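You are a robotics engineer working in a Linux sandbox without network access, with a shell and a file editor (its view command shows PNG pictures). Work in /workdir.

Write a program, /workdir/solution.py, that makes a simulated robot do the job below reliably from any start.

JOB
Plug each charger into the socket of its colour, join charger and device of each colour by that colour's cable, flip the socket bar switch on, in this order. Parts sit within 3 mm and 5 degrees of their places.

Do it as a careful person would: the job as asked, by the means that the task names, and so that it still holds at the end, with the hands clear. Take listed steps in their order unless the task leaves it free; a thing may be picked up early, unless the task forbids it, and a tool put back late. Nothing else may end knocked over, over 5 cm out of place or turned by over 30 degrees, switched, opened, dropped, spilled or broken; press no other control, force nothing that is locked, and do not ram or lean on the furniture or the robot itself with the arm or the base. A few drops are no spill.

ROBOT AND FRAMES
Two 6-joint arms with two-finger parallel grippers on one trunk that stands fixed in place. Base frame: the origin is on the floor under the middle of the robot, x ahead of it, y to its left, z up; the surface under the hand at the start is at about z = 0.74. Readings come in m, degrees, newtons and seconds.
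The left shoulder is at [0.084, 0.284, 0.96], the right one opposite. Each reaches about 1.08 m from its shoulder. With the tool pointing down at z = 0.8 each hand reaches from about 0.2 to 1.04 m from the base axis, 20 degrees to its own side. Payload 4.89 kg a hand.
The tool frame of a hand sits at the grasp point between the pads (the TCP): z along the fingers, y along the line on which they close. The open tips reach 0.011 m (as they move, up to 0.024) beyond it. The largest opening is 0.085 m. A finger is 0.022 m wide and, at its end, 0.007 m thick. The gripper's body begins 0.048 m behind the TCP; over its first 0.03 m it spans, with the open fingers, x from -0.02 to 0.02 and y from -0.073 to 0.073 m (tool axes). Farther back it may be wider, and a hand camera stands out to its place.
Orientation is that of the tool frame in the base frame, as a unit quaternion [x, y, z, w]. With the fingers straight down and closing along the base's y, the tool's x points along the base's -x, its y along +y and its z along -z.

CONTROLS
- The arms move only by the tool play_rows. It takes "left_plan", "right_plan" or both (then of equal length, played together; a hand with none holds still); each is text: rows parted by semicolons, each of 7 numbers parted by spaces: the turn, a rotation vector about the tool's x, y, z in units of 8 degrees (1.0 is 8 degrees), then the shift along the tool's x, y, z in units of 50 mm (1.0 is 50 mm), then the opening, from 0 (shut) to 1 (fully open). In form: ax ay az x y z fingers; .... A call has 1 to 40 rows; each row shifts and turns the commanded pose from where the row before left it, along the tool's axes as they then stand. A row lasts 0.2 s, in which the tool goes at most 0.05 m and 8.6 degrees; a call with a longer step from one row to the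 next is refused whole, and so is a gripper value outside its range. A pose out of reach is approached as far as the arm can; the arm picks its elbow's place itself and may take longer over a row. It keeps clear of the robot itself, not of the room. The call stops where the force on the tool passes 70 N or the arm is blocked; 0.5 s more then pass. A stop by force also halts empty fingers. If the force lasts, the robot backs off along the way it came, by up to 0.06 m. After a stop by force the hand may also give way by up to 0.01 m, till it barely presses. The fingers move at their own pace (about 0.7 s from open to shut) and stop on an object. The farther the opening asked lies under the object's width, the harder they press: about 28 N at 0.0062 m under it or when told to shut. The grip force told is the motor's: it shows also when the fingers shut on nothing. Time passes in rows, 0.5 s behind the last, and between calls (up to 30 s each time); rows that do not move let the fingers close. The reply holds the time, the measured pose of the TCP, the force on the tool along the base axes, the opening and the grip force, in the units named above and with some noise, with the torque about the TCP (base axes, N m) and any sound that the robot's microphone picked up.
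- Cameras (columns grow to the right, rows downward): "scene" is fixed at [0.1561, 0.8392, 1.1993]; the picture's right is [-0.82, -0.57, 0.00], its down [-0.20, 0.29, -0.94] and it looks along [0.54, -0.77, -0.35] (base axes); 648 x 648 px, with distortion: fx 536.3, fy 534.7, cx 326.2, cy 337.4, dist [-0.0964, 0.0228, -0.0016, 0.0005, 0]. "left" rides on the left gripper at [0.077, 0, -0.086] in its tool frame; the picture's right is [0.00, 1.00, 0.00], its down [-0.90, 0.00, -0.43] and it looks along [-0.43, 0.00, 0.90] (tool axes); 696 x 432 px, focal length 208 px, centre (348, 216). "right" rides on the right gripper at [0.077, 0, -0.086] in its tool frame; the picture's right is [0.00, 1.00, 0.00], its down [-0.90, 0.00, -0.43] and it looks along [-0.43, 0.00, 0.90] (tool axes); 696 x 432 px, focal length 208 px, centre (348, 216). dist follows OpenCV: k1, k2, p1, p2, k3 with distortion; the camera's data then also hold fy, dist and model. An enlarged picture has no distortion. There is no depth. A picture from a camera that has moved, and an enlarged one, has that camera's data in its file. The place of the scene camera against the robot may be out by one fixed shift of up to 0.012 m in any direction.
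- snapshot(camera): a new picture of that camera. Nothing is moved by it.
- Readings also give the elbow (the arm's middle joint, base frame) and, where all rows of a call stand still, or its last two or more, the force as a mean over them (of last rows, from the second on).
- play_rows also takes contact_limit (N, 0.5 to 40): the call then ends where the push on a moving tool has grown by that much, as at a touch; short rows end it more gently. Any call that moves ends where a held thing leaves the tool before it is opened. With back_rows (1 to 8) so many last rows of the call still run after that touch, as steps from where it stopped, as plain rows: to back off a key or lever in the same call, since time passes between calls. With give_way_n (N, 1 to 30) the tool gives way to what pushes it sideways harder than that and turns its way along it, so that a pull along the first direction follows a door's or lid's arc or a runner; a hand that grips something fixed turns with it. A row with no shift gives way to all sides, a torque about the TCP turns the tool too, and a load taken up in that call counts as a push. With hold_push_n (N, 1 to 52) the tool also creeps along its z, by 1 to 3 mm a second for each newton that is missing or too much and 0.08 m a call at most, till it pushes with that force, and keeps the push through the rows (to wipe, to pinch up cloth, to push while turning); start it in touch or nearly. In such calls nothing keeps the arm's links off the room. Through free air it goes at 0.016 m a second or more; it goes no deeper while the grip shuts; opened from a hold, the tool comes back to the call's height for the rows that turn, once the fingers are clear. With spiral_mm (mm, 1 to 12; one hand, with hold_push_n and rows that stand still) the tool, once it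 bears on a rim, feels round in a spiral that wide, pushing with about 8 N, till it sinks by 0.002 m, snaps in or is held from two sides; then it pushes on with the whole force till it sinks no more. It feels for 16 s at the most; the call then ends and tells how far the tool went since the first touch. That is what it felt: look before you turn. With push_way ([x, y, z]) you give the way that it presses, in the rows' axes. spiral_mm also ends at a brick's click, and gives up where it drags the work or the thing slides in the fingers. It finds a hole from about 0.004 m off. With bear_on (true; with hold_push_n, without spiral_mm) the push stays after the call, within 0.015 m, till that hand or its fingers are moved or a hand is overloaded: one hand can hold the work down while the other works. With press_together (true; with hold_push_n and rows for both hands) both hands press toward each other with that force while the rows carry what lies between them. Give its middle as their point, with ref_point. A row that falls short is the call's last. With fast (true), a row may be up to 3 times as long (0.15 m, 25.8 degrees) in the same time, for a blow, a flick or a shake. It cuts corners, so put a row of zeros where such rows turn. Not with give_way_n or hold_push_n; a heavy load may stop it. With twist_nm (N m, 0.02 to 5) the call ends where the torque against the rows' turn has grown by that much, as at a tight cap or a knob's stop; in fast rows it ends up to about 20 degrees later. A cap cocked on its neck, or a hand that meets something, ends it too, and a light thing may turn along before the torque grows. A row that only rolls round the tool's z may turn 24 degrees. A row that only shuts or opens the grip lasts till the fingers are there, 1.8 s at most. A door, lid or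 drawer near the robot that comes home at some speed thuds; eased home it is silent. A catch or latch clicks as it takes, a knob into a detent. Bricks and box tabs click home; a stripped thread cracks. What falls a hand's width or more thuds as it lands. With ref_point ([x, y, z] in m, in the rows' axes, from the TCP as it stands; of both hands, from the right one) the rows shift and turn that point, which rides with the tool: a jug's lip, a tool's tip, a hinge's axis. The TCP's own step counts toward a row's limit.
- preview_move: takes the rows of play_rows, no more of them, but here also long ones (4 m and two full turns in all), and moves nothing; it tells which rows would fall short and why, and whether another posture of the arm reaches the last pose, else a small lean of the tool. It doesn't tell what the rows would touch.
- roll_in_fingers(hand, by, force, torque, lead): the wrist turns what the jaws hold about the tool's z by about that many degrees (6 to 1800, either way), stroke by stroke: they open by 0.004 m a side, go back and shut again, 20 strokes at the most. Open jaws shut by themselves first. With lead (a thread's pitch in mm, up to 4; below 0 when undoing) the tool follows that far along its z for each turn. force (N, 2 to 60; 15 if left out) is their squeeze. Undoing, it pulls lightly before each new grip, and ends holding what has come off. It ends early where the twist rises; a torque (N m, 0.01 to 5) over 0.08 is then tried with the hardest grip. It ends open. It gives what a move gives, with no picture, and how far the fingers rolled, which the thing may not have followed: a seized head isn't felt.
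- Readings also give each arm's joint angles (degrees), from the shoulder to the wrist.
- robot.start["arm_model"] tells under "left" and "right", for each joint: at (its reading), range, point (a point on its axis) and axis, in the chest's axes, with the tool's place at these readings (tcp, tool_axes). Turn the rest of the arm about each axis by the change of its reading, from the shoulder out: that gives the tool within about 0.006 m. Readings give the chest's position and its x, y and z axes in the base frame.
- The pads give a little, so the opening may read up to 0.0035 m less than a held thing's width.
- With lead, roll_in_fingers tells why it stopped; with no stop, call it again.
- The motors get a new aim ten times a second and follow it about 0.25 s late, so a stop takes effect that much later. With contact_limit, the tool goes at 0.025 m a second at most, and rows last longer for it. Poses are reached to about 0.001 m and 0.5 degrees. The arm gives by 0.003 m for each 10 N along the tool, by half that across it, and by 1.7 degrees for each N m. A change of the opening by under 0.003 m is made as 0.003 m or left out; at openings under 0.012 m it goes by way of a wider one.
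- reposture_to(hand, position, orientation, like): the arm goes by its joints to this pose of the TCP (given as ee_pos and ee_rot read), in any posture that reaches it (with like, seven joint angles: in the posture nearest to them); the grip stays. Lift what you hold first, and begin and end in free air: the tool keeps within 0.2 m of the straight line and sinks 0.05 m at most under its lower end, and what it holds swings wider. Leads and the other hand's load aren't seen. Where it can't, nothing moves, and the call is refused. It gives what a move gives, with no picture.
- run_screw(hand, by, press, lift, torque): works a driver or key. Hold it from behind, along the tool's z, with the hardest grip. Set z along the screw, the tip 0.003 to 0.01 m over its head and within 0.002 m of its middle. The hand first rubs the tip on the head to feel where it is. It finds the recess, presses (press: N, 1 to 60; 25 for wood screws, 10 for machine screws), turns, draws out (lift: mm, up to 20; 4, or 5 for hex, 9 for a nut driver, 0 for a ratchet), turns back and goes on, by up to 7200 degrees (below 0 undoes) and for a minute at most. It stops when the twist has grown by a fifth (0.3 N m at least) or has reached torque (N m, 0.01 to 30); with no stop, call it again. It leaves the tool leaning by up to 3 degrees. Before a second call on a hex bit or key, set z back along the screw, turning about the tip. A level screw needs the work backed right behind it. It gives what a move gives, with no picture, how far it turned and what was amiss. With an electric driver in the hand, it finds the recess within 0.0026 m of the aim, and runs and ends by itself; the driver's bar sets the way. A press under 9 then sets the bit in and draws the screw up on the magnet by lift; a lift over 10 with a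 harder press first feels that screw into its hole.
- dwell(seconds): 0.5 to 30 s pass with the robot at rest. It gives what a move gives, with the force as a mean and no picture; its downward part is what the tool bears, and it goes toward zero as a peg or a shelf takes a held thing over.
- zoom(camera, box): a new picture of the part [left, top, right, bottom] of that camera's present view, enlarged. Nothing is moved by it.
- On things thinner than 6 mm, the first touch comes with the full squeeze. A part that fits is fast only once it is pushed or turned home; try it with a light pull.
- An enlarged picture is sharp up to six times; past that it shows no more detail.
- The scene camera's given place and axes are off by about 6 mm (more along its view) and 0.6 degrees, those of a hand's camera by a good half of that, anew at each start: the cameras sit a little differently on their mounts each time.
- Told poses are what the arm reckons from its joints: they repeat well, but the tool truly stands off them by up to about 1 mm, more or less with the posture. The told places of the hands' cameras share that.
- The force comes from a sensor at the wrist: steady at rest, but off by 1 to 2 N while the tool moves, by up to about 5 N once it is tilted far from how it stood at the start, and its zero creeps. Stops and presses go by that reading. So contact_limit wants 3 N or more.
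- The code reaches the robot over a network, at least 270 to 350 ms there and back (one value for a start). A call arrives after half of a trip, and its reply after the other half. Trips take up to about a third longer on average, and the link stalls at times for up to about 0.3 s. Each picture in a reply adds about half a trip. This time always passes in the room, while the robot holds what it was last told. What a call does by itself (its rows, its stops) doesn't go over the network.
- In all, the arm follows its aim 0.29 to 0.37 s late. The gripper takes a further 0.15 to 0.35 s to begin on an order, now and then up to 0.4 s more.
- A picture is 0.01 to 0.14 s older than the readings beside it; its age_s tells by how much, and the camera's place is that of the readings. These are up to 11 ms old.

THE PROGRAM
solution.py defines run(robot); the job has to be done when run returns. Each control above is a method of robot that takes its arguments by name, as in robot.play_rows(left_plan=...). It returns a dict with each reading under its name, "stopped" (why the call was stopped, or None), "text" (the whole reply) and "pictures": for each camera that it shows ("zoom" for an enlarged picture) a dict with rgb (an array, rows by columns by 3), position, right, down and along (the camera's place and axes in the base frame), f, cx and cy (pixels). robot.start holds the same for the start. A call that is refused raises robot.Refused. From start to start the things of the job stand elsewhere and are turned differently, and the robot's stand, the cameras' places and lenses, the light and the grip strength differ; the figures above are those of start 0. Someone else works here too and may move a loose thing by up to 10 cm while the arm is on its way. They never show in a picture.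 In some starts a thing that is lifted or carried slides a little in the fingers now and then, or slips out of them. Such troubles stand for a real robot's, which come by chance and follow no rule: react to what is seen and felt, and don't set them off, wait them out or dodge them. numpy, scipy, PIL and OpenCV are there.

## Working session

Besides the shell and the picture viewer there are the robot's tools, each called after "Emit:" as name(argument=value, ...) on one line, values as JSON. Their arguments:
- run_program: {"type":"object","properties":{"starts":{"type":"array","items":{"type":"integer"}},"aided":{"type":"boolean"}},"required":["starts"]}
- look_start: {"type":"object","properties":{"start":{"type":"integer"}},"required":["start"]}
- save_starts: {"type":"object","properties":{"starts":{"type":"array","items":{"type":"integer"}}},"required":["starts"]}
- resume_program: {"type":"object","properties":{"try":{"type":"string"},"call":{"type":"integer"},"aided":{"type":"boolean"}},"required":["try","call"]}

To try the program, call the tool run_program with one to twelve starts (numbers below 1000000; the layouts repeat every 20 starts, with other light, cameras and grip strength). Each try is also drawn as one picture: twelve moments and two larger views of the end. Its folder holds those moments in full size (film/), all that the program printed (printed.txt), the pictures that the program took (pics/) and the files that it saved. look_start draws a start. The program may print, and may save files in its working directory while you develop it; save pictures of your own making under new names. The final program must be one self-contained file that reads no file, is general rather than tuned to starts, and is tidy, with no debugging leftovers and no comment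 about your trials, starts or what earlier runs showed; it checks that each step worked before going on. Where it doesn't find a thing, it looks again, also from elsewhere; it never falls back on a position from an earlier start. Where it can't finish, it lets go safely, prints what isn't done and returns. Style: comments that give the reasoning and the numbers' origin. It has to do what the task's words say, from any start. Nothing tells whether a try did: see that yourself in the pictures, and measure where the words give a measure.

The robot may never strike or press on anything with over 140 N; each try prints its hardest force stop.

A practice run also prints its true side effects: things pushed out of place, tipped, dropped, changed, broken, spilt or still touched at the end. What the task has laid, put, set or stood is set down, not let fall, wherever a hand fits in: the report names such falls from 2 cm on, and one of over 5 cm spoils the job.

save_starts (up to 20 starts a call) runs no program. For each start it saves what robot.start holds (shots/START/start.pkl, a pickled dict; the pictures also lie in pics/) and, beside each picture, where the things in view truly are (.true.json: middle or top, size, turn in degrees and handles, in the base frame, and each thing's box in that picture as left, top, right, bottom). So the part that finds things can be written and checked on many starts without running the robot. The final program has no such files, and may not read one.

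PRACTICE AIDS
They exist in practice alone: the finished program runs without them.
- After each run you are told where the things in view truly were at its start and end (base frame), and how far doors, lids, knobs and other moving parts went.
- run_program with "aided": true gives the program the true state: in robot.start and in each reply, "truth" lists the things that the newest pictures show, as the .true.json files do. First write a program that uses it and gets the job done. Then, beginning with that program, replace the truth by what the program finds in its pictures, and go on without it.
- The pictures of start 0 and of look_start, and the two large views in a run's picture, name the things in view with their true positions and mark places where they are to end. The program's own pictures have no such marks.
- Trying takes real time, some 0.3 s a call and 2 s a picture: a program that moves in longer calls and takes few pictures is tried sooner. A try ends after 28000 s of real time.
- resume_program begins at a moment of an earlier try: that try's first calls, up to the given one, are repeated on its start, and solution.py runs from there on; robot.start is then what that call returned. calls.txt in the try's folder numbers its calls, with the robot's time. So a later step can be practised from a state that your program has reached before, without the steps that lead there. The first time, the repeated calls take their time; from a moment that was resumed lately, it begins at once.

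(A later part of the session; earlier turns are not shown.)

```bash
cd /workdir && sed -n 420,830p src/sol.py
```

```text
    busy = np.hypot(*np.gradient(shade)) > 0.9
    busy |= view.plan(1 - sum(view.mask(colour) for colour in HUES), DESK + 4) < 0.5
    return places_in(ndimage.distance_transform_edt(~busy) > 28)


def find_sockets(view):
    """Each colour's socket: a ring of that colour, upright, with none of it inside or outside."""
    places = np.c_[grid((240, 420), 3.0), np.zeros(161 * 281)] + [0, 0, SOCKET_LEVEL]
    places[:, :2] += view.eye[:2] + [280, 0]
    ring = np.array([[0, y, z] for y in (-29, 29) for z in (-10, 10)]
                    + [[0, y, z] for y in (-14, 14) for z in (-23, 23)])
    pixels = [view.pixel(places[:, None] + size * ring) for size in (0.72, 1.0, 1.28)]
    contrast = []
    for colour in COLOURS:
        inside, on, outside = (view.sample(view.layer(colour), p) for p in pixels)
        contrast.append(on - np.maximum(inside, outside))
    strongest = np.argmax(np.mean(contrast, 2), 0)      # red and yellow show in each other's layer
    sockets = {}
    for index, colour in enumerate(COLOURS):
        score = np.tanh(contrast[index] / 10).mean(1) * (strongest == index)
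        if score.max() > 0.7:
            sockets[colour] = places[score.argmax()]
        if DEBUG_FIND: print("   socket", colour, places[score.argmax()], "%.2f" % score.max(), "next %.2f" % score[np.linalg.norm(places - places[score.argmax()], axis=1) > 30].max())  #D
    if len(sockets) < len(COLOURS):
        return {}
    return in_a_row(sockets)


def in_a_row(sockets):
    """The sockets' poses, all heading square to the line through them."""
    row = np.array(list(sockets.values()))
    yaw = -np.degrees(np.arctan(np.polyfit(row[:, 1], row[:, 0], 1)[0]))
    return {key: level(place, yaw) for key, place in sockets.items()}


DEBUG_FIND = False  #D
def spot(view, colour, kind):
    """Rough poses of the things of this colour and kind that lie in a view, the likeliest first."""
    length, width, height = kind.body
    plug, leeway, found = kind in PLUGS, [5, 5, 2, 10, 0, 0], []

    def cable_behind(way):
        rear = grid((4, 3, 0), 1.0) - (length / 2 + 8) * X
        return view.sample(view.mask(colour), view.pixel(placed(rear, way))).sum()

    def prongs_ahead(way):
        ahead = grid((3, 11, 0), 1.0) + [length / 2 + 10, 0, 3]
        shade = view.sample(view.layer("dark"), view.pixel(placed(ahead, way)))
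        return abs(np.diff(shade.reshape(7, -1).mean(0))).sum()

    # Cables are 4 mm thick and letters 9 mm high; seen at a slant, a thing's sides add to its size.
    for pose, long, short in patches(view, colour, kind.level, 9 if plug else 15, 1 if plug else 11):
        if not (0.75 * length < long < 1.2 * length + 1.3 * height
                and 0.7 * width < short < 1.2 * width + 1.3 * height
                and view.shows(pose[:3] + corners([long / 2 + 6, long / 2 + 6, 0]))):
            continue
        ways = [level(pose, wrapped(pose[3] + turn)) for turn in (0, 180, 90, 270)]
        if plug:
            pose = max(ways, key=cable_behind)
            fits = {other: fit([view], shape(colour, other), pose, leeway, 4) for other in PLUGS}
            if DEBUG_FIND: print("   plug", colour, pose, long, short, [(k.name, f[0], round(f[1], 2)) for k, f in fits.items()])  #D
            if max(fits, key=lambda other: fits[other][1]) is kind:
                found.append(fits[kind])
        else:
            pose, support = fit([view], shape(colour, kind), pose, leeway, 8)
            ways = [level(pose, wrapped(pose[3] + turn)) for turn in (0, 180)]
            if DEBUG_FIND: print("   thing", colour, pose, long, short, round(support, 2), [round(prongs_ahead(w)) for w in ways])  #D
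            found.append((max(ways, key=prongs_ahead), support))
    return [pose for pose, support in sorted(found, key=lambda pair: -pair[1]) if support > 0.45]


# ---------------------------------------------------------------- how a camera sits

def match_features(views, target):
    """Pixels of the same spots in all views (NaN where unseen), matched on plans of the desk."""
    scale, half = 0.45, np.array([110, 170])
    corner, size = target[:2] - half, tuple(int(n) for n in 2 * half / scale)
    sift = cv2.SIFT_create(3000, contrastThreshold=0.004)
    features = []
    for view in views:
        grey = cv2.cvtColor(view.picture["rgb"], cv2.COLOR_RGB2GRAY)
        plan = view.plan(grey, target[2], corner, size, scale)
        shown = cv2.erode(view.plan(np.full_like(grey, 255), target[2], corner, size, scale), disc(21))
        keys = list({key.pt: key for key in sift.detect(plan, shown)}.values())
        for key in keys:
            key.angle = 0                 # all plans lie the same way round
        keys, descriptors = sift.compute(plan, keys)
        if len(keys) < 20:
            raise Trouble("too little detail in the pictures to calibrate a camera")
        places = (np.array([key.pt for key in keys]) - 0.25) * scale + corner
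        features.append((np.c_[places, np.full(len(keys), target[2])], descriptors))
    first, first_descriptors = features[0]
    tracks = np.full((len(first), len(views), 2), np.nan)
    tracks[:, 0] = views[0].pixel(first)
    for index in range(1, len(views)):
        places, descriptors = features[index]
        near = (np.linalg.norm(first[:, None] - places, axis=2) < 25).astype(np.uint8)
        for pair in cv2.BFMatcher().knnMatch(first_descriptors, descriptors, k=2, mask=near):
            if len(pair) == 2 and pair[0].distance < 0.75 * pair[1].distance:
                tracks[pair[0].queryIdx, index] = views[index].pixel(places[pair[0].trainIdx])
    return tracks[(~np.isnan(tracks[..., 0])).sum(1) >= 2]


def solve_mount(pictures, offset, target):
    """The camera's shift (mm) and turn (mrad) on its mount that make the rays of each spot meet."""
    def views_with(mount):
        return [View(picture, offset, mount, None) for picture in pictures]

    def misses(mount, tracks):
        views, seen, pixels = views_with(mount), ~np.isnan(tracks[..., 0]), np.nan_to_num(tracks)
        rays = np.stack([view.ray(pixels[:, i]) for i, view in enumerate(views)], 1)
        rays /= np.linalg.norm(rays, axis=2, keepdims=True)
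        across = (np.eye(3) - rays[..., None] * rays[..., None, :]) * seen[..., None, None]
        pull = np.einsum("tvij,vj->ti", across, [view.eye for view in views])
        spots = np.linalg.solve(across.sum(1) + 1e-9 * np.eye(3), pull[..., None])[..., 0]
        return (np.stack([view.pixel(spots) for view in views], 1) - pixels) * seen[..., None], spots

    mount = np.zeros(6)
    tracks = match_features(views_with(mount), target)
    # False matches are shed in rounds, as the pixels allowed shrink to the pictures' noise.
    for noise, allowed in ((4, 25), (2, 8), (1, 3), (0.5, 1.5), (0.3, 1.2)):
        off, spots = misses(mount, tracks)
        good = tracks[(abs(off).max((1, 2)) < allowed) & (abs(spots[:, 2] - target[2]) < 60)]
        if len(good) < 30:
            raise Trouble("too few spots agree to calibrate a camera")
        mount = least_squares(lambda trial: np.r_[misses(trial, good)[0].ravel(), trial / 20],
                              mount, loss="cauchy", f_scale=noise).x
    print("   mount", mount, offset, (~np.isnan(good[..., 0])).sum(0))  #D
    return mount


# ---------------------------------------------------------------- a hand

class Hand:
    """One arm with its fingers and camera. Rows are steps, so it keeps the pose last aimed at."""

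    def __init__(self, robot, side):
        self.robot, self.side, self.sign = robot, side, 1 if side == "left" else -1
        self.base = 1000 * (np.array(robot.start["chest position"])
                            + robot.start["arm_model"][side]["point"][0])
        self.read(robot.start)
        self.resync()
        self.asked = OPEN                 # the opening that the next rows ask for
        self.grip = None                  # a held thing's (axes, middle) in the tool frame
        self.width = 0.0                  # and the opening with which it was taken
        self.mount, self.offsets, self.cast = np.zeros(6), [], None
        self.parked = False

    def read(self, reply):
        self.reply = reply
        self.place = 1000 * np.array(reply[self.side + "_ee_pos"])
        self.axes = Rotation.from_quat(reply[self.side + "_ee_rot"]).as_matrix()
        self.opening = 1000 * reply[self.side + "_opening"]
        self.force = np.array(reply.get(self.side + "_mean force",
                                        reply[self.side + "_contact_force"]))

    def resync(self, loaded=False):
        """Take the aim from the readings; under load it lies beyond them by what the arm gives."""
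        self.aim, self.samples = (self.place - loaded * self.force / STIFFNESS, self.axes), 1

    # The arm's links, from its model: 425 and 392 mm, bent by 25 degrees at least, span 795 mm;
    # the wrist adds 100 mm, stands 133 mm to the side and lies 242 mm behind the TCP.

    def beyond_reach(self, place, axes=DOWN):
        wrist = place - 242 * axes[:, 2] - self.base
        return np.hypot(wrist[..., 0], wrist[..., 1]) - 100 - np.sqrt(795 ** 2 - wrist[..., 2] ** 2)

    def facing(self, place):
        """The yaw at which the last joint is in the middle of its 350 degrees."""
        x, y = place[:2] - self.base[:2]
        return np.degrees(np.arctan2(y, x) + self.sign * np.arcsin(133 / max(np.hypot(x, y), 200)))

    def can_turn(self, place, yaw):
        return abs(wrapped(yaw - self.facing(place))) < 165

    def can_take(self, pose):
        return self.beyond_reach(pose[:3] + 25 * Z) < -5 and self.can_turn(pose, pose[3])

    def rows(self, way, step):
        rows, (place, axes) = [], self.aim
        for goal, goal_axes in way:
            ends = []
            for p, a in ((place, axes), (goal, goal_axes)):
                yaw, pitch, roll = angles(a @ DOWN)
                ends.append(np.r_[p, self.facing(p) + wrapped(yaw - self.facing(p)), pitch, roll])
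            change = ends[1] - ends[0]
            count = max(np.linalg.norm(change[:3]) / step, np.linalg.norm(change[3:]) / 7.5, 1)
            for pose in np.linspace(*ends, int(np.ceil(count)) + 1)[1:]:
                turn = Rotation.from_matrix(axes.T @ tool(*pose[3:])).as_rotvec(degrees=True)
                rows.append([*turn / 8, *axes.T @ (pose[:3] - place) / 50])
                place, axes = pose[:3], tool(*pose[3:])
        return rows

    def play(self, rows, **options):
        for first in range(0, len(rows), 40):
            plan = "; ".join(" ".join(f"{value:.5f}" for value in [*row, self.asked / OPEN])
                             for row in rows[first:first + 40])
            self.read(self.robot.play_rows(**{self.side + "_plan": plan}, **options))
            self.parked = False
            self.note(options)  #D
            if self.reply["stopped"]:
                break
        if self.grip and self.opening < self.width - 4:
            self.grip = None
            self.resync()
            raise Trouble("it slipped out of the fingers")

    def note(self, options):  #D
        extra = [l[:170] for l in self.reply["text"].split("\n") if not l.startswith(("left_", "right_", "chest", "t:"))]  #D
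        if options or extra: print("  ", self.side[0], "t", self.reply["t"], self.place, angles(self.axes @ DOWN), "F", self.force, "o %.1f" % self.opening, {k: v for k, v in options.items() if k != "push_way"}, extra)  #D
#D
    def go(self, *way, step=45, still=1, free=True):
        """Move through (place, axes) poses; free says that the hand is to end in free air."""
        self.play(self.rows(way, step) + [[0] * 6] * still)
        self.aim = way[-1]
        if self.reply["stopped"]:
            self.resync()
            raise Trouble(f"the {self.side} hand was stopped on its way")
        miss = self.place - self.aim[0]
        if free and np.linalg.norm(miss) > 2:
            print("   missed", self.side, self.aim[0], miss)  #D
            self.resync()
        elif free:
            # Poses are reached to some 0.4 mm; the mean of the misses is the error of the aim kept.
            self.samples = min(self.samples + 1, 6)
            turn = Rotation.from_matrix(self.axes @ self.aim[1].T).as_rotvec() / self.samples
            self.aim = (self.aim[0] + miss / self.samples,
                        Rotation.from_rotvec(turn).as_matrix() @ self.aim[1])

    def travel(self, place, axes):
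        """Take the empty hand over everything to a pose, or as near to it as the arm reaches."""
        outward = np.r_[place[:2] - self.base[:2], 0]
        place = place - max(self.beyond_reach(place, axes), 0) * outward / np.linalg.norm(outward)
        way = [(place, axes)]
        if distance(place, self.aim[0]) > 70:
            if place[2] < CLEAR:
                way.insert(0, (np.r_[place[:2], CLEAR], axes))
            if self.aim[0][2] < CLEAR:
                way.insert(0, (np.r_[self.aim[0][:2], CLEAR], self.aim[1]))
        self.go(*way)

    def park(self):
        """Draw back and up on the arm's own side, out of the other's way."""
        if not self.parked:
            self.travel(np.array([350, self.sign * 340, DESK + 270]), DOWN)
            self.parked = True

    def touch(self, near, beyond, axes, force=5):
        """Go briskly to near and slowly on toward beyond; says whether something was met."""
        brisk, self.aim = self.rows([(near, axes)], 5), (near, axes)
        self.play(brisk + self.rows([(beyond, axes)], 1.2), contact_limit=force)
        self.resync()
        return bool(self.reply["stopped"])

    def press(self, way, force, seconds, **options):
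        """Push along a way with a steady force; says whether something was heard to snap."""
        self.play([[0] * 6] * round(seconds / 0.2), hold_push_n=force,
                  push_way=[float(value) for value in self.axes.T @ way], **options)
        self.resync(loaded=True)
        return "snap" in self.reply["text"]

    def fingers(self, opening):
        self.asked = opening
        self.play([[0] * 6])

    def take_hold(self, pose, width):
        self.fingers(0)
        if abs(self.opening - width) > 1.6:   # wide and small plugs differ by 3.5 mm
            raise Trouble(f"the fingers closed to {self.opening:.1f} mm, not {width} mm")
        self.width = width
        self.regard_as_held(pose)

    def regard_as_held(self, pose):
        self.grip = self.axes.T @ turned(*pose[3:]), self.axes.T @ (pose[:3] - self.place)

    def held_pose(self):
        return np.r_[self.place + self.axes @ self.grip[1], angles(self.axes @ self.grip[0])]

    def bringing(self, pose):
        """The tool's (place, axes) that put the held thing at a pose."""
        axes = turned(*pose[3:]) @ self.grip[0].T
        return pose[:3] - axes @ self.grip[1], axes

    def let_go(self):
        """Open by 4 mm a side, too little to meet a neighbour, and rise straight out."""
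        self.grip = None
        self.fingers(min(self.opening + 8, OPEN))
        self.go((np.r_[self.place[:2], max(self.place[2], CLEAR)], self.axes))

    def look(self, points=None, box=(0, 0, *PICTURE), tag=""):
        """A picture enlarged to take in these points, six times at most; else of a box."""
        if points is not None:
            seen = (points - self.place - self.axes @ CAMERA) @ self.axes @ CAMERA_AXES - self.mount[:3]
            pixels = FOCAL * seen[:, :2] / seen[:, 2:] + PICTURE / 2
            half = PICTURE / 2 * np.clip((np.ptp(pixels, axis=0) / PICTURE).max(), 1 / 6, 1)
            middle = np.clip((pixels.min(0) + pixels.max(0)) / 2, half, PICTURE - half)
            box = np.rint([*middle - half, *middle + half])
        picture = self.robot.zoom(camera=self.side, box=[int(v) for v in box])["pictures"]["zoom"]
        # The camera's told place has a small fixed offset from where the arm's readings put it.
        self.offsets.append(1000 * np.array(picture["position"]) - self.place - self.axes @ CAMERA)
        if self.cast is None:
            self.cast = colour_cast(picture["rgb"])
        LOG.append(dict(side=self.side, p=self.place, R=self.axes, pic=picture, tag=tag, offset=self.offset(), mount=self.mount, cast=self.cast, t=self.reply["t"]))  #D
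        return View(picture, self.offset(), self.mount, self.cast)

    def offset(self):
        return np.median(self.offsets[:9], 0)

    def overlook(self, x, y, up=340):
        """A picture of the desk around (x, y) from high up, cut off short of the fingers."""
        self.asked = OPEN
        self.travel(np.array([x - up / 4, y, DESK + up]), tool(0, 15))
        return self.look(box=(146, 0, 550, 251), tag="survey")

    def calibrate(self, target):
        """The camera sits up to 8 mm off its told place. Six looks at one spot, turned about
        every axis, show by how much."""
        self.asked, pictures = OPEN, []
        sight = np.array([-0.3, 0, 0.954])    # in the tool frame, clear of the fingers
        for shift, turn in (((0, 0), (0, 0, 0)), ((0, 70), (0, 0, 0)), ((0, 0), (35, 0, 20)),
                            ((-20, 0), (0, 22, 0)), ((0, 0), (-35, 0, -20)), ((-50, -40), (0, 0, 0))):
            axes = tool(*turn)
            self.travel(target + np.r_[shift, 0] - axes @ (250 * sight + CAMERA), axes)
            pictures.append(self.look(target + corners([70, 130, 0]), tag="cal").picture)
        self.mount = solve_mount(pictures, self.offset(), target)


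# ---------------------------------------------------------------- the job

class Job:
    """What is known of the desk, and the steps of the work. A thing is a (colour, kind) pair."""

    def __init__(self, robot):
        self.left, self.right = Hand(robot, "left"), Hand(robot, "right")
        self.middles = {}                 # hand: the middle of its half of the things
        self.board = self.rests = self.bar = None
        self.ports = {}                   # thing: the opening that it goes into
        self.loose = {}                   # thing: where it was last seen lying
        self.seated = {}                  # thing: where it sits, plugged in
        self.switched_on = False

    def other(self, hand):
        return self.right if hand is self.left else self.left

    def plugger(self, thing):
        """The hand that plugs a thing in. For a device, the other has to get round to the board."""
        if thing[1] is SMALL and self.ports[thing][1] < self.board.pose[1] + self.board.half[1] / 2:
            return self.right
        return self.left

    # Finding things.

    def get_bearings(self):
        for hand in self.left, self.right:
            for x, y in (540, 250), (420, 150), (660, 350):
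                hand.travel(np.array([x, hand.sign * y, DESK + 340]), tool(0, 10))
                self.middles[hand] = middle_of_things(hand.look(tag="wide"), hand.sign)
                if self.middles[hand] is not None:
                    break
            else:
                raise Trouble(f"nothing is to be seen on the {hand.side} of the desk")
        print("middles", *self.middles.values())  #D
        for hand in self.left, self.right:
            self.other(hand).park()
            self.retry(lambda turn: hand.calibrate(np.r_[self.middles[hand] - [40, 40 * turn], 765]))
        self.retry(self.survey_board)
        self.retry(self.survey_bar)

    @staticmethod
    def retry(step, times=3):
        """Do a step until it works; it is told which turn this is, so as to vary its way."""
        for turn in range(times):
            try:
                return step(turn)
            except Trouble as trouble:
                print("   trouble:", trouble)  #D
                if turn == times - 1:
                    raise trouble
        return None

    def overlook(self, hand, turn):
        """A picture of a hand's half of the desk, from another place at each turn."""
        self.other(hand).park()
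        x, y = self.middles[hand] + [(0, 0), (70, 110 * hand.sign), (-90, -80 * hand.sign)][turn % 3]
        return hand.overlook(x, y)

    def survey_board(self, turn):
        view = self.overlook(self.right, turn)
        self.board = find_board(view) or self.board
        devices = {(colour, SMALL): find_device(view, self.board, colour)
                   for colour in COLOURS if self.board and (colour, SMALL) not in self.seated}
        if not self.board or any(pose is None for pose in devices.values()):
            raise Trouble("the board with the devices is not to be seen")
        self.rests = find_rests(view, self.board)
        if not len(self.rests):
            raise Trouble("the board has no bare place to hold it by")
        self.ports.update(devices)
        print("board", self.board, *devices.values(), len(self.rests))  #D
        self.note_loose(view)

    def survey_bar(self, turn):
        view = self.overlook(self.left, turn)
        sockets = find_sockets(view)
        if not sockets:
            raise Trouble("the four sockets are not to be seen")
        self.ports.update({(colour, CHARGER): pose for colour, pose in sockets.items()})
        self.bar = np.mean(list(sockets.values()), 0)
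        self.note_loose(view)
        # The close pictures give the bar's heading to a tenth of a degree.
        things = sorted(((colour, CHARGER) for colour in COLOURS), key=lambda t: self.ports[t][1])
        self.ports.update(in_a_row({thing: self.measure_port(self.left, thing) for thing in things}))
```

```bash
cd /workdir && sed -n 830,1215p src/sol.py
```

```text
        self.ports.update(in_a_row({thing: self.measure_port(self.left, thing) for thing in things}))
        self.bar = np.mean([self.ports[thing] for thing in things], 0)

    def lying(self, view, thing):
        """Like spot, less the devices, socket frames and rocker, which have the same colours."""
        return [pose for pose in spot(view, *thing) if not within(self.board, pose, -10)
                and (self.bar is None or not within(Area(shifted(self.bar, 95), (100, 220)), pose))]

    def note_loose(self, view):
        for thing in THINGS:
            if thing not in self.seated and (found := self.lying(view, thing)):
                self.loose[thing] = found[0]
        print("loose", *[c[0] + k.name[0] + str(np.rint(p[:4]).astype(int)) for (c, k), p in self.loose.items()])  #D

    def seek(self, thing):
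        """Look over the whole desk for a thing that is not where it was."""
        for turn in range(3):
            first = self.plugger(thing)
            for hand in first, self.other(first):
                self.note_loose(self.overlook(hand, turn))
                if thing in self.loose:
                    return
        raise Trouble(f"the {name(thing)} is not to be seen")

    def locate(self, hand, thing):
        """Measure a loose thing from both sides. Says False if it lies elsewhere than thought."""
        guess, kind = self.loose.pop(thing), thing[1]

        def look_from(pose, side, spread):
            up = 92 if kind in PLUGS else 100     # it then shows above the fingers, at 0.2 mm a pixel
            hand.travel(shifted(pose, 0, side, up)[:3], tool(guess[3]))
            return hand.look(pose[:3] + corners([spread, spread, 0]), tag="lying")

        first = look_from(guess, -30, kind.body[0] + 22)
        found = self.lying(first, thing) or self.lying(hand.look(tag="around"), thing)
        if not found:
            print("   not there", name(thing))  #D
            return False
        pose = self.loose[thing] = min(found, key=lambda pose: distance(pose, guess))
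        if not (first.shows(pose[:3] + corners([tip(kind), tip(kind), 0]))
                and abs(wrapped(pose[3] - guess[3])) < 25 and hand.can_take(pose)):
            print("   elsewhere", name(thing), pose)  #D
            return False
        # One picture leaves open how high it lies, say on a rim or a cable; the second tells.
        second, parts = look_from(pose, 30, tip(kind) + 12), shape(*thing)
        sight = (pose[:3] - first.eye) / (first.eye[2] - pose[2])
        pose = search([second], parts[:1], [pose], grid([26], 1.0) * sight)
        pose, support = fit([first, second], parts, pose, [5, 5, 3, 5, 3, 3], 3, tag="lying")
        if support > 0.5:
            self.loose[thing] = pose
        return support > 0.5 and hand.can_take(pose)

    def measure_port(self, hand, thing):
        """Measure the opening that a thing goes into, from both sides and with empty fingers."""
        colour, kind = thing
        guess = self.ports[thing]
        doubt = {CHARGER: (8, 8, 3), WIDE: (2, 3, 3), SMALL: (8, 12, 10)}[kind]
        parts, views, hand.asked = port_shape(colour, kind), [], OPEN
        for side in -30, 30:
            place = shifted(guess, -55, side, 60 if kind is CHARGER else 45)[:3]
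            hand.travel(place, tool(guess[3]))
            views.append(hand.look(guess[:3] + corners(parts[0].vertices.max(0) + doubt), tag="port"))
        pose = search(views, parts, [guess], grid(doubt, 1.0 if kind is CHARGER else 0.5))
        pose, support = fit(views, parts, pose, [3, 3, 3, 0, 0, 1], 1, tag="port")
        if support < 0.5:
            raise Trouble(f"the opening for the {name(thing)} is not to be seen")
        return level(pose, guess[3])

    # Handling.

    def pick(self, hand, thing, turn):
        pose, kind = self.loose[thing], thing[1]
        width, axes = kind.body[1], tool(pose[3])
        if kind is CHARGER:
            # By its upper two thirds: the fingertips then stay clear of the tray.
            place, hand.asked = pose[:3] + 13 * Z, width + 22
            hand.go((place + 32 * Z, axes), step=25)
            blocked = hand.touch(place, place, axes, 8)
        else:
            # The pads are nearly as long as the body, so they keep 3 mm back from its front. The
            # fingertips feel for the floor and stay 1.2 mm over it, to take its whole height.
            place = shifted(pose, -3, 0, FINGERTIP - kind.body[2] / 2)[:3]
            hand.asked = width + (9, 5, 13)[turn % 3]
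            hand.go((place + 18 * Z, axes), step=20)
            hand.touch(place + 4 * Z, place - 3 * Z, axes)
            print("   floor at", hand.place[2] - place[2])  #D
            blocked = hand.place[2] > place[2] + 3
            hand.go((np.r_[place[:2], max(hand.place[2] + 1.2, place[2] + 0.5)], axes))
        if blocked:
            raise Trouble(f"a finger met something beside the {name(thing)}")
        # The pads centre it and set it square; a pitch under 4 degrees is the pictures' noise.
        middle = pose[:3] - hand.axes[:, 1] * ((pose[:3] - hand.place) @ hand.axes[:, 1])
        hand.take_hold(np.r_[middle, pose[3], pose[4] * (abs(pose[4]) > 4), 0], width)
        self.look_at_held(hand, thing, "taken")  #D

    def look_at_held(self, hand, thing, tag=None):  #D
        pose, kind = hand.held_pose(), thing[1]  #D
        view = hand.look(placed(corners([tip(kind) + 3, kind.body[1] / 2, kind.body[2] / 2]), pose), tag=tag)  #D
        fit([view], shape(*thing, held=True), pose, [3, 1, 0, 1, 4, 0], 2, tag=tag)  #D
        print("   believed", pose)  #D
#D
    def tall_things(self, but):
        chargers = [pose for thing, pose in {**self.loose, **self.seated}.items()
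                    if thing[1] is CHARGER and thing != but]
        return [self.board, *(Area(pose, np.divide(CHARGER.body[:2], 2)) for pose in chargers)]

    def carry(self, hand, thing, goal):
        """Bring the held thing over a goal: low and round the tall things, else over them."""
        start, kind = hand.held_pose(), thing[1]
        (x0, y0), (x1, y1), back = start[:2], goal[:2], min(start[0], goal[0]) - 80
        for bends in [], [(x0, y1)], [(x1, y0)], [(back, y0), (back, y1)]:
            path, height = np.array([(x0, y0), *bends, (x1, y1)]), max(CARRY, start[2])
            passed = np.linspace(path[:-1], path[1:], 60).reshape(-1, 2)
            if not any(within(area, passed, tip(kind) + 2).any() for area in self.tall_things(thing)):
                break
        else:
            path, height = path[[0, -1]], max(TALLEST_DEVICE + 8 + kind.body[2] / 2, start[2])
        print("   carry", path.ravel(), height)  #D
        way = [np.r_[x0, y0, height, start[3:]], *(level([*p, height], goal[3]) for p in path[1:])]
        hand.go(*map(hand.bringing, way), step=24)

    def lay_down(self, hand, thing, goal):
        """Set the held thing down at a goal, feeling for the surface, and let go."""
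        self.carry(hand, thing, goal)
        place, axes = hand.bringing(goal)
        hand.touch(place + 4 * Z, place - 25 * Z, axes)
        self.loose[thing] = hand.held_pose()
        hand.let_go()

    def hand_over(self, hand, thing):
        """Move a thing that the other hand can't take to a clear place where it can."""
        taker, pose, port = self.other(hand), self.loose[thing], self.ports[thing]
        places = find_clearings(hand.overlook(pose[0] - 60, pose[1] + 60 * taker.sign))
        places = np.c_[places, np.full(len(places), thing[1].level)]
        good = np.maximum(*(one.beyond_reach(places + 25 * Z) for one in (hand, taker))) < -45
        for area in self.tall_things(thing):
            good &= ~within(area, places, 70)
        if not good.any():
            raise Trouble(f"there is no room to pass the {name(thing)} to the other hand")
        place = places[good][np.linalg.norm(places[good] - pose[:3], axis=1).argmin()]
        # Heading for its port, it has its cable trailing behind.
        return level(place, np.degrees(np.arctan2(port[1] - place[1], port[0] - place[0])))

    def fetch(self, thing, turn):
        """Get a thing into the hand that plugs it in."""
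        plugger = self.plugger(thing)
        for _ in range(7):
            if thing not in self.loose:
                self.seek(thing)
            hand = plugger if plugger.can_take(self.loose[thing]) else self.other(plugger)
            if not hand.can_take(self.loose[thing]):
                raise Trouble(f"the {name(thing)} lies out of reach")
            self.other(hand).park()
            goal = None if hand is plugger else self.hand_over(hand, thing)
            hand.asked = thing[1].body[1] + 22
            if self.locate(hand, thing):
                self.pick(hand, thing, turn)
                if hand is plugger:
                    return
                self.lay_down(hand, thing, goal)
        raise Trouble(f"the {name(thing)} could not be made out")

    def hold_board(self, hand, port):
        """Bear down on bare wood behind the devices: loose, the board slides at a third of the
        push that a plug needs. The hand leans in from its own side to leave the other room."""
        axes = tool(self.board.pose[3] + hand.sign * 108, -38)
        places = np.c_[self.rests, np.full(len(self.rests), BOARD_TOP)] - axes @ [-11, 0, FINGERTIP]
        wanted = shifted(port, 148, hand.sign * 45)
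        place = places[np.argmin(np.linalg.norm(places[:, :2] - wanted[:2], axis=1)
                                 + 10 * np.maximum(hand.beyond_reach(places, axes) + 5, 0))]
        print("   rest", place)  #D
        hand.asked = 0
        hand.go((np.array([place[0] - 40, hand.sign * 290, DESK + 210]), tool(hand.sign * 60)),
                (place + [0, hand.sign * 50, 90], axes), (place + 14 * Z, axes))
        if not hand.touch(place + 5 * Z, place - 7 * Z, axes) or hand.place[2] > place[2] + 6:
            raise Trouble("the fingers did not come to rest on the board")
        hand.press(-Z, 48, 0.6, bear_on=True)

    def leave_board(self, hand):
        if not hand.parked:
            place, axes = hand.place, hand.axes
            hand.go((place + 20 * Z, axes), (place + [0, hand.sign * 50, 90], axes),
                    (np.array([place[0] - 40, hand.sign * 290, DESK + 210]), tool(hand.sign * 60)))
            hand.park()

    def take_aim(self, hand, thing):
        """See the held thing and its opening in one picture, which cancels the camera's errors.

        One picture can't tell how far off they are, so both keep the heights known so far.
        Returns the line of sight."""
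        (colour, kind), pose, port = thing, hand.held_pose(), self.ports[thing]
        parts, opening = shape(colour, kind, held=True), port_shape(colour, kind)
        view = hand.look(np.r_[placed(parts[0].vertices, pose),
                               placed(opening[0].vertices + 4 * X, port)], tag="aim")
        pitches = [pose + [0, 0, 0, 0, pitch, 0] for pitch in range(-12, 13, 4)]
        pose = search([view], parts, pitches, grid((6, 0, 0), 0.4) @ turned(pose[3]).T)
        pose, support = fit([view], parts, pose, [3, 1, 0, 1, 4, 0], 1.2, tag="held")
        print("   believed", hand.held_pose())  #D
        if support < 0.4:
            raise Trouble(f"the {name(thing)} does not sit in the fingers as it should")
        hand.regard_as_held(pose)
        if kind in PLUGS:                 # a charger hides its socket
            port = search([view], opening, [port], grid((3, 3, 0), 0.4))
            port, support = fit([view], opening, port, [2, 2, 0, 0, 0, 0], 0.8, tag="slot")
            if support < 0.4:
                raise Trouble(f"the opening for the {name(thing)} is not where it was")
            self.ports[thing] = port
        return placed(tip(kind) * X, pose) - view.eye

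    def insert(self, hand, thing):
        kind = thing[1]
        way = turned(self.ports[thing][3])[:, 0]

        def before(gap):
            return hand.bringing(shifted(self.ports[thing], -tip(kind) - gap))

        def depth():
            print("   tip off", placed(tip(kind) * X, hand.held_pose()) - self.ports[thing][:3], hand.held_pose()[3:])  #D
            return (placed(tip(kind) * X, hand.held_pose()) - self.ports[thing][:3]) @ way

        for turn in range(5):
            sight = self.take_aim(hand, thing)
            hand.go(before(2.5), step=5)
            depth()  #D
            place, axes = before(-4)
            hand.touch(before(2.5)[0], place, axes, 4)
            met = depth()
            # Met well short of the face, it has slid down in the fingers: aim anew at once.
            if met > -1.5 or turn == 4:
                snapped = met < 2 and hand.press(way, 9, 0.4, spiral_mm=2 + turn % 2 * 2)
                depth()  #D
                for force in kind.push, 1.3 * kind.push:
                    if not snapped or depth() < kind.nose[0] - 1:
                        snapped |= hand.press(way, force, 2.0)
                    if depth() < 2:
                        break
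                hand.go((hand.place, hand.axes), free=False)
                if snapped and depth() > kind.nose[0] - 2.5:
                    return
            # Where it met the face tells how far along the line of sight it really is.
            if met < 2:
                pose = hand.held_pose()
                pose[:3] -= np.clip(met, -5, 2) * sight / (sight @ way)
                hand.regard_as_held(pose)
            hand.go((hand.place - way * (max(depth(), 0) + 3), hand.axes), before(9), step=5)
        raise Trouble(f"the {name(thing)} does not go in")

    def plug_in(self, thing, turn):
        colour, kind = thing
        hand, holder = self.plugger(thing), self.other(self.plugger(thing))
        print("=====", name(thing), turn, hand.side, "t", max(hand.reply["t"], holder.reply["t"]))  #D
        try:
            holder.park()
            if kind is SMALL and turn > 0:
                self.survey_board(turn - 1)
                holder.park()
            if kind in PLUGS:
                self.ports[thing] = self.measure_port(hand, thing)
            self.fetch(thing, turn)
            # It comes in straight from far enough to clear the neighbours in their sockets.
            port = self.ports[thing]
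            self.carry(hand, thing, shifted(port, -tip(kind) - (65 if kind is CHARGER else 35)))
            hand.go(hand.bringing(shifted(port, -tip(kind) - 25)),
                    hand.bringing(shifted(port, -tip(kind) - 9)), step=12)
            if kind is SMALL:
                self.hold_board(holder, port)
            self.insert(hand, thing)
            self.seated[thing] = hand.held_pose()
            del self.loose[thing]
            if kind is CHARGER:
                self.ports[colour, WIDE] = shifted(self.ports[thing], -CHARGER.body[0])
            hand.let_go()
        finally:
            if kind is SMALL and holder.asked == 0 and not holder.grip:
                self.leave_board(holder)
            for one in hand, holder:
                self.empty(one, thing)

    def empty(self, hand, thing):
        """Put back what a hand still holds, and lift the hand clear."""
        try:
            if hand.grip:
                self.lay_down(hand, thing, level(self.loose[thing], self.loose[thing][3]))
        except Trouble:
            self.loose.pop(thing)
        if hand.grip or hand.place[2] < CLEAR - 50:
            hand.let_go()

    def next_thing(self):
        """Chargers first, the nearest to the bar leading. Then the plugs, sparing at first those
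        whose cable would come to lie over another plug, and a cable's small end before its wide."""
        def rank(thing):
            colour, kind = thing
            if kind is CHARGER:
                return 0, -self.loose[thing][0] if thing in self.loose else 0
            if thing not in self.ports:
                return (2,)
            lane = Area(shifted(self.ports[thing], -100), (100, 60))
            covers = any(within(lane, pose) for other, pose in self.loose.items() if other != thing)
            return (1, covers, kind is WIDE and (colour, SMALL) not in self.seated, kind is WIDE,
                    distance(self.loose.get(thing, np.zeros(2)), self.ports[thing]))

        return min((thing for thing in THINGS if thing not in self.seated), key=rank)

    def see_rocker(self, guess):
        views, hand = [], self.left
        hand.asked = OPEN
        for side in -30, 30:
            hand.travel(shifted(guess, -20, side, 62)[:3], tool(guess[3], 10))
            views.append(hand.look(guess[:3] + corners([42, 35, 0]), tag="rocker"))
        found = spot(views[0], "red", ROCKER)
        if not found:
            raise Trouble("the switch is not to be seen")
        pose, parts = level(found[0], guess[3]), shape("red", ROCKER)
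        sight = (pose[:3] - views[0].eye) / (views[0].eye[2] - pose[2])
        pose = search(views, parts, [pose + [0, 0, 0, 0, pitch, 0] for pitch in (-6, 0, 6)],
                      (grid([8], 0.5) * sight + grid((3, 0, 0), 0.5)[:, None]).reshape(-1, 3))
        pose, support = fit(views, parts, pose, [3, 3, 3, 2, 8, 0], 1.5, tag="rocker")
        if support < 0.5:
            raise Trouble("the switch could not be made out")
        return pose

    def switch_on(self, turn):
        """The rocker sits on top of the bar's middle. Its far end is marked ON, and stands
        6 degrees up while it is off."""
        hand = self.left
        self.right.park()
        rocker = self.see_rocker(np.r_[shifted(self.bar, 24 + 10 * (turn % 2))[:2], ROCKER.level,
                                       self.bar[3:]])
        if rocker[4] > -2:
            # Leaning forward, the fingers reach farther and press with their near edge alone.
            axes = tool(rocker[3], 20)
            place = placed([13, 0, ROCKER.body[2] / 2], rocker) - axes @ [11, 0, FINGERTIP]
            hand.asked = 0
            hand.go((place + 25 * Z, axes), still=3)
            hand.touch(place + 4 * Z, place - 12 * Z, axes, 10 + 6 * turn)
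            hand.go((place + 30 * Z, axes))
            rocker = self.see_rocker(level(rocker, rocker[3]))
        if rocker[4] > -2:
            raise Trouble("the switch did not go over")
        self.switched_on = True

    def dump(self):  #D
        t = max(self.left.reply["t"], self.right.reply["t"])  #D
        k = lambda d: {(c, kind.name): v for (c, kind), v in d.items()}  #D
        hands = [dict(mount=h.mount, offsets=h.offsets, cast=h.cast, parked=h.parked, asked=h.asked) for h in (self.left, self.right)]  #D
        pickle.dump(dict(hands=hands, middles=[self.middles[h] for h in (self.left, self.right)], board=tuple(self.board), rests=self.rests, bar=self.bar, ports=k(self.ports), loose=k(self.loose), seated=k(self.seated)), open("state_%.1f.pkl" % t, "wb"))  #D
#D
    def load(self, path):  #D
        d = pickle.load(open(path, "rb"))  #D
        kinds = {k.name: k for k in (CHARGER, WIDE, SMALL)}  #D
        k = lambda d: {(c, kinds[n]): v for (c, n), v in d.items()}  #D
        for h, v, m in zip((self.left, self.right), d["hands"], d["middles"]): h.__dict__.update(v); self.middles[h] = m  #D
        self.board, self.rests, self.bar, self.ports, self.loose, self.seated = Area(*d["board"]), d["rests"], d["bar"], k(d["ports"]), k(d["loose"]), k(d["seated"])  #D
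#D
    def work(self):
        if RESUME: self.load(RESUME); self.get_bearings = lambda: None  #D
        self.get_bearings()
        while len(self.seated) < len(THINGS):
            self.dump()  #D
            if len(self.seated) >= STOP_AFTER: return  #D
            thing = self.next_thing()
            self.retry(lambda turn: self.plug_in(thing, turn), 4)
        self.dump()  #D
        self.retry(self.switch_on)


THINGS = [(colour, kind) for kind in (CHARGER, WIDE, SMALL) for colour in COLOURS]


def name(thing):
    return f"{thing[0]} {thing[1].name}"


def run(robot):
    job = Job(robot)
    try:
        job.work()
    except (Trouble, robot.Refused) as trouble:
        undone = [name(thing) for thing in THINGS if thing not in job.seated]
        print(f"Stopped: {trouble}. Not done: {', '.join(undone + ['switch'])}.")
    finally:  #D
        pickle.dump(LOG, open("log.pkl", "wb"))  #D
    for hand in job.left, job.right:
        hand.park()
    print("END", job.switched_on, len(job.seated), max(job.left.reply["t"], job.right.reply["t"]), "\n" + "." * 1500)  #D
```

```bash
cd /workdir && ls runs | tail -12 && ls runs/015_start12 | head -30 && ls runs/015_start12 | wc -l && cat pl.py && cat tab.py && cat build.py
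```

```text
014_start18
014_start19
014_start4
014_start5
014_start6
014_start7
015_start0
015_start10
015_start12
015_start17
015_start4
015_start5
calls.txt
film
film.png
fit_018_port.jpg
fit_020_port.jpg
fit_022_port.jpg
fit_024_port.jpg
fit_026_lying.jpg
fit_027_taken.jpg
fit_028_held.jpg
fit_030_lying.jpg
fit_031_taken.jpg
fit_032_held.jpg
fit_034_lying.jpg
fit_035_taken.jpg
fit_036_held.jpg
fit_037_held.jpg
fit_039_lying.jpg
fit_040_taken.jpg
fit_041_held.jpg
fit_043_lying.jpg
fit_044_taken.jpg
fit_045_held.jpg
fit_046_held.jpg
fit_048_lying.jpg
fit_049_taken.jpg
fit_050_held.jpg
fit_052_port.jpg
fit_054_lying.jpg
fit_055_taken.jpg
88
import sys,re,glob
# pl.py dir [from-regex] [to-regex] : compact printed log
L=open(glob.glob('/workdir/runs/'+sys.argv[1])[0]+'/printed.txt').read().splitlines()
on=len(sys.argv)<3
for l in L:
    if not on and re.search(sys.argv[2],l): on=True
    elif on and len(sys.argv)>3 and re.search(sys.argv[3],l): break
    if not on: continue
    l=re.sub(r'"(left|right) joints allow[^"]*",? ?','',l); l=re.sub(r'"stopped in row (\d+) [^:]*: the force on the tool changed[^"]*"',r'TOUCH',l)
    if l.endswith('{} []') or l.startswith('....'): continue
    l=re.sub(r' +',' ',l).replace('[ ','[').replace(' ]',']').replace("'contact_limit': ",'cl').replace("'hold_push_n': ",'push').replace("'spiral_mm': ",'sp').replace('the left tool went since the first touch','went').replace('the right tool went since the first touch','went').replace(' -0. ',' 0 ').replace(' 0. ',' 0 ')
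    print(l[:210])
import sys,re,glob,numpy as np
np.set_printoptions(precision=1,suppress=True,linewidth=200)
arr=lambda s:np.array(s.split(),float)
f=lambda a:' '.join('%.1f'%v for v in a)
for d in sorted(glob.glob('/workdir/runs/'+sys.argv[1])):
    print('#####',d.split('/')[-1]); out=''; last=None; t0=0; pend=None
    def flush():
        global out
        if out and (len(sys.argv)<3 or re.search(sys.argv[2],out.split('|')[0])): print(out)
        out=''
    for l in open(d+'/printed.txt'):
        if m:=re.match(r'===== (\w)\w+ (\w)[\w ]+? (\d) (\w)\w+ t (\d+)',l): flush(); out='%s%s%s %s|'%(m[1],m[2],m[3],m[5])
        elif m:=re.match(r'   fit (\d+) (taken|held) \[(.*)\] (.*)',l): last=(m[1],m[2],arr(m[3]),m[4])
        elif (m:=re.match(r'   believed \[(.*)\]',l)) and last:
            b=arr(m[1]); e=last[2]-b; c,s=np.cos(np.radians(b[3])),np.sin(np.radians(b[3]))
            out+=' %s#%s(%s;%s)'%(last[1][0].upper(),last[0],f([c*e[0]+s*e[1],c*e[1]-s*e[0],e[4]]),last[3]); last=None
        elif m:=re.match(r'   tip off \[(.*?)\]',l):
            if pend: out+=' %s[%s]'%(pend,f(arr(m[1]))); pend=None
        elif m:=re.match(r'   floor at (.*)',l): out+=' fl%.1f'%float(m[1])
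        elif m:=re.match(r'   [lr] t ([\d.]+) .* F \[(.*?)\] o ([\d.]+) (\{.*?\})',l):
            t=float(m[1]); F=arr(m[2]); sn='SNAP' if 'snap' in l else ''
            if "'contact_limit': 4" in m[4]: pend='t'
            elif 'spiral' in m[4]: pend='sp%.0fs%s'%(t-t0,sn)
            elif 'hold_push_n' in m[4] and 'bear_on' not in m[4]: pend='p%.0f%s'%(-F[0],sn)
            if 'left the tool' in l: out+=' DROP'
            t0=t
        elif m:=re.match(r'   (trouble|not there|elsewhere)(.*)',l): out+=' <'+(m[1]+m[2])[:60]+'>'
    flush()
"""build.py debug [RESUME] [STOP_AFTER] | final"""
import re,sys
s=open('/workdir/src/sol.py').read()
if sys.argv[1]=='debug':
    if len(sys.argv)>2: s=s.replace('RESUME, STOP_AFTER = None, 99','RESUME, STOP_AFTER = %r, %s'%(None if sys.argv[2]=='-' else sys.argv[2],sys.argv[3] if len(sys.argv)>3 else 99))
else:
    s=''.join(l for l in s.splitlines(True) if not l.rstrip().endswith('#D'))
    s=re.sub(r',\s*tag=("[^"]*"|None)','',s); s=re.sub(r'\(tag="[^"]*"\)','()',s)
    assert 'tag' not in s and 'pickle' not in s
open(sys.argv[-1] if sys.argv[-1].endswith('.py') and len(sys.argv)>2 else '/workdir/solution.py','w').write(s)
compile(s,'solution.py','exec')
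```

View /workdir/start0/pics/000_scene.png

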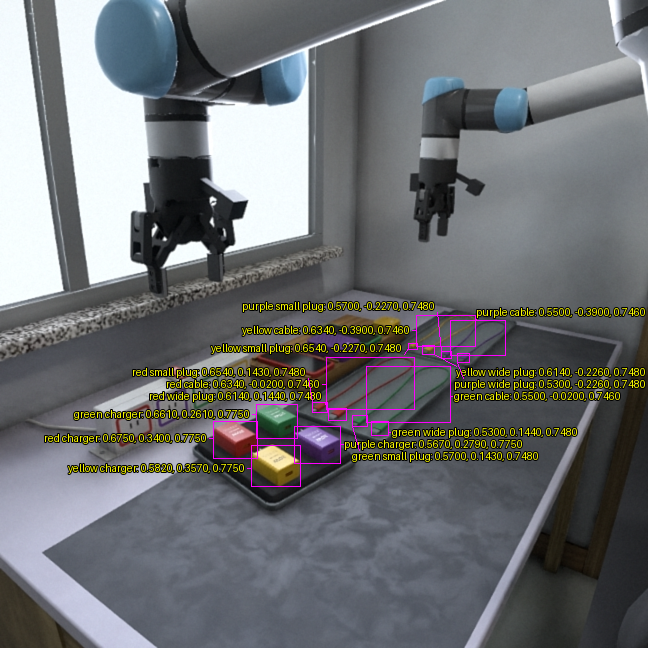

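```bash
cd /workdir && python3 tab.py '015_start12' && ls runs/015_start12 | tail -40 | tr '\n' ' ' && ls runs/015_start12/film
```

```text
##### 015_start12
rc0 86| T#27(-0.4 0.3 -1.8;0.81) H#28(0.6 -0.1 -2.0;0.55) t[1.3 -0.1 0.3] sp4s[6.5 -0.3 0.4] p18SNAP[16.8 -0.2 -0.7]
gc0 120| T#31(-0.2 0.1 -1.3;0.83) H#32(-0.4 0.1 -1.2;0.55) t[-0.1 -0.3 -1.1] sp9s[10.6 0.4 1.2] p21SNAP[16.9 0.9 -0.4]
yc0 158| T#35(-0.2 0.2 -1.4;0.80) H#36(3.5 -0.1 -11.0;0.54) t[4.0 0.5 -0.3] p22[8.5 0.1 -6.4] p28[18.7 -0.1 -10.4] H#37(-11.8 -0.4 -5.8;0.31) <trouble: the yellow charger does not sit in the fingers as i>
yc1 202| T#40(-0.4 0.8 -2.8;0.64) H#41(0.6 -0.0 -5.2;0.39) <trouble: the yellow charger does not sit in the fingers as i>
yc2 233| T#44(-0.4 0.4 -1.6;0.73) H#45(1.1 0.4 -4.7;0.49) t[3.9 0.6 -0.5] p20[12.5 0.6 -1.6] p30[20.1 0.5 -3.0] H#46(-8.1 0.0 2.0;0.54) t[1.0 -0.1 0.4] sp5s[10.8 0.7 0.7] p21SNAP[17.3 0.8 -0.5]
pc0 285| T#49(0.0 0.0 -1.0;0.90) H#50(-0.1 0.3 -1.4;0.52) t[0.2 -0.8 0.6] sp6s[10.2 0.1 1.3] p21SNAP[16.5 0.2 -0.1]
rs0 321| fl1.0 T#55(0.1 0.1 0.4;0.87) H#56(0.5 -0.3 1.4;0.74) t[1.5 -0.0 -0.1] sp18s[4.6 0.1 -0.3] p16SNAP[10.1 1.0 -0.7]
ps0 398| fl0.4 T#61(0.3 1.3 -0.6;0.76) H#62(-0.3 1.0 1.5;0.82) t[0.9 0.5 0.4] sp13s[3.7 -0.8 1.7] p16SNAP[7.5 -0.4 0.5]
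gs0 476| fl0.9 T#67(-0.1 0.9 -0.3;0.81) H#68(-0.9 1.2 1.6;0.75) t[1.2 0.7 -0.1] sp18s[4.3 0.2 -0.6] p16SNAP[10.1 -0.6 -0.5]
gw0 553| fl0.5 T#73(0.1 0.3 0.7;0.88) H#74(0.1 0.1 1.6;0.76) t[0.3 -0.4 0.5] sp18s[5.1 0.0 -0.2] p22SNAP[11.3 -0.0 -1.0]
rw0 616| fl1.1 T#79(0.1 0.3 1.1;0.81) H#80(-0.1 0.2 1.5;0.79) t[-0.5 -0.1 1.0] sp18s[3.9 -0.2 0.2] p22SNAP[10.5 -0.0 -0.4]
pw0 672| fl2.6 T#85(0.0 0.2 0.7;0.85) H#86(0.1 0.4 1.5;0.78) t[0.2 0.4 0.4] sp18s[4.9 0.7 -0.3] p22SNAP[10.8 0.3 -0.5]
yw0 732| fl0.5 T#92(0.1 0.8 0.3;0.62) fl-1.1 T#95(-0.1 0.3 -0.4;0.83) H#96(0.0 0.4 -0.8;0.87) t[-0.3 0.1 -0.2] sp18s[5.2 0.4 0.1] p21SNAP[11.0 -0.0 -2.1]
ys0 827| <elsewhere yellow small plug [ 705.  -264.2  749.4  -23.6    > fl6.6 <trouble: a finger met something beside the yellow small plug>
ys1 857| fl6.7 <trouble: a finger met something beside the yellow small plug>
ys2 880| fl6.7 <trouble: a finger met something beside the yellow small plug>
ys3 901| fl6.2 <trouble: a finger met something beside the yellow small plug>
fit_078_lying.jpg fit_079_taken.jpg fit_080_held.jpg fit_080_slot.jpg fit_082_port.jpg fit_084_lying.jpg fit_085_taken.jpg fit_086_held.jpg fit_086_slot.jpg fit_088_port.jpg fit_091_lying.jpg fit_092_taken.jpg fit_094_lying.jpg fit_095_taken.jpg fit_096_held.jpg fit_096_slot.jpg fit_098_port.jpg fit_101_lying.jpg fit_104_port.jpg fit_106_lying.jpg fit_109_port.jpg fit_111_lying.jpg fit_114_port.jpg fit_116_lying.jpg log.pkl pics printed.txt solution.py state_120.5.pkl state_158.5.pkl state_285.6.pkl state_321.9.pkl state_398.0.pkl state_476.1.pkl state_553.0.pkl state_616.4.pkl state_672.8.pkl state_732.1.pkl state_827.4.pkl state_86.2.pkl 00_0s.png
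01_38s.png
02_75s.png
03_99s.png
04_140s.png
05_200s.png
06_282s.png
07_406s.png
08_570s.png
09_675s.png
10_819s.png
11_928s.png
```

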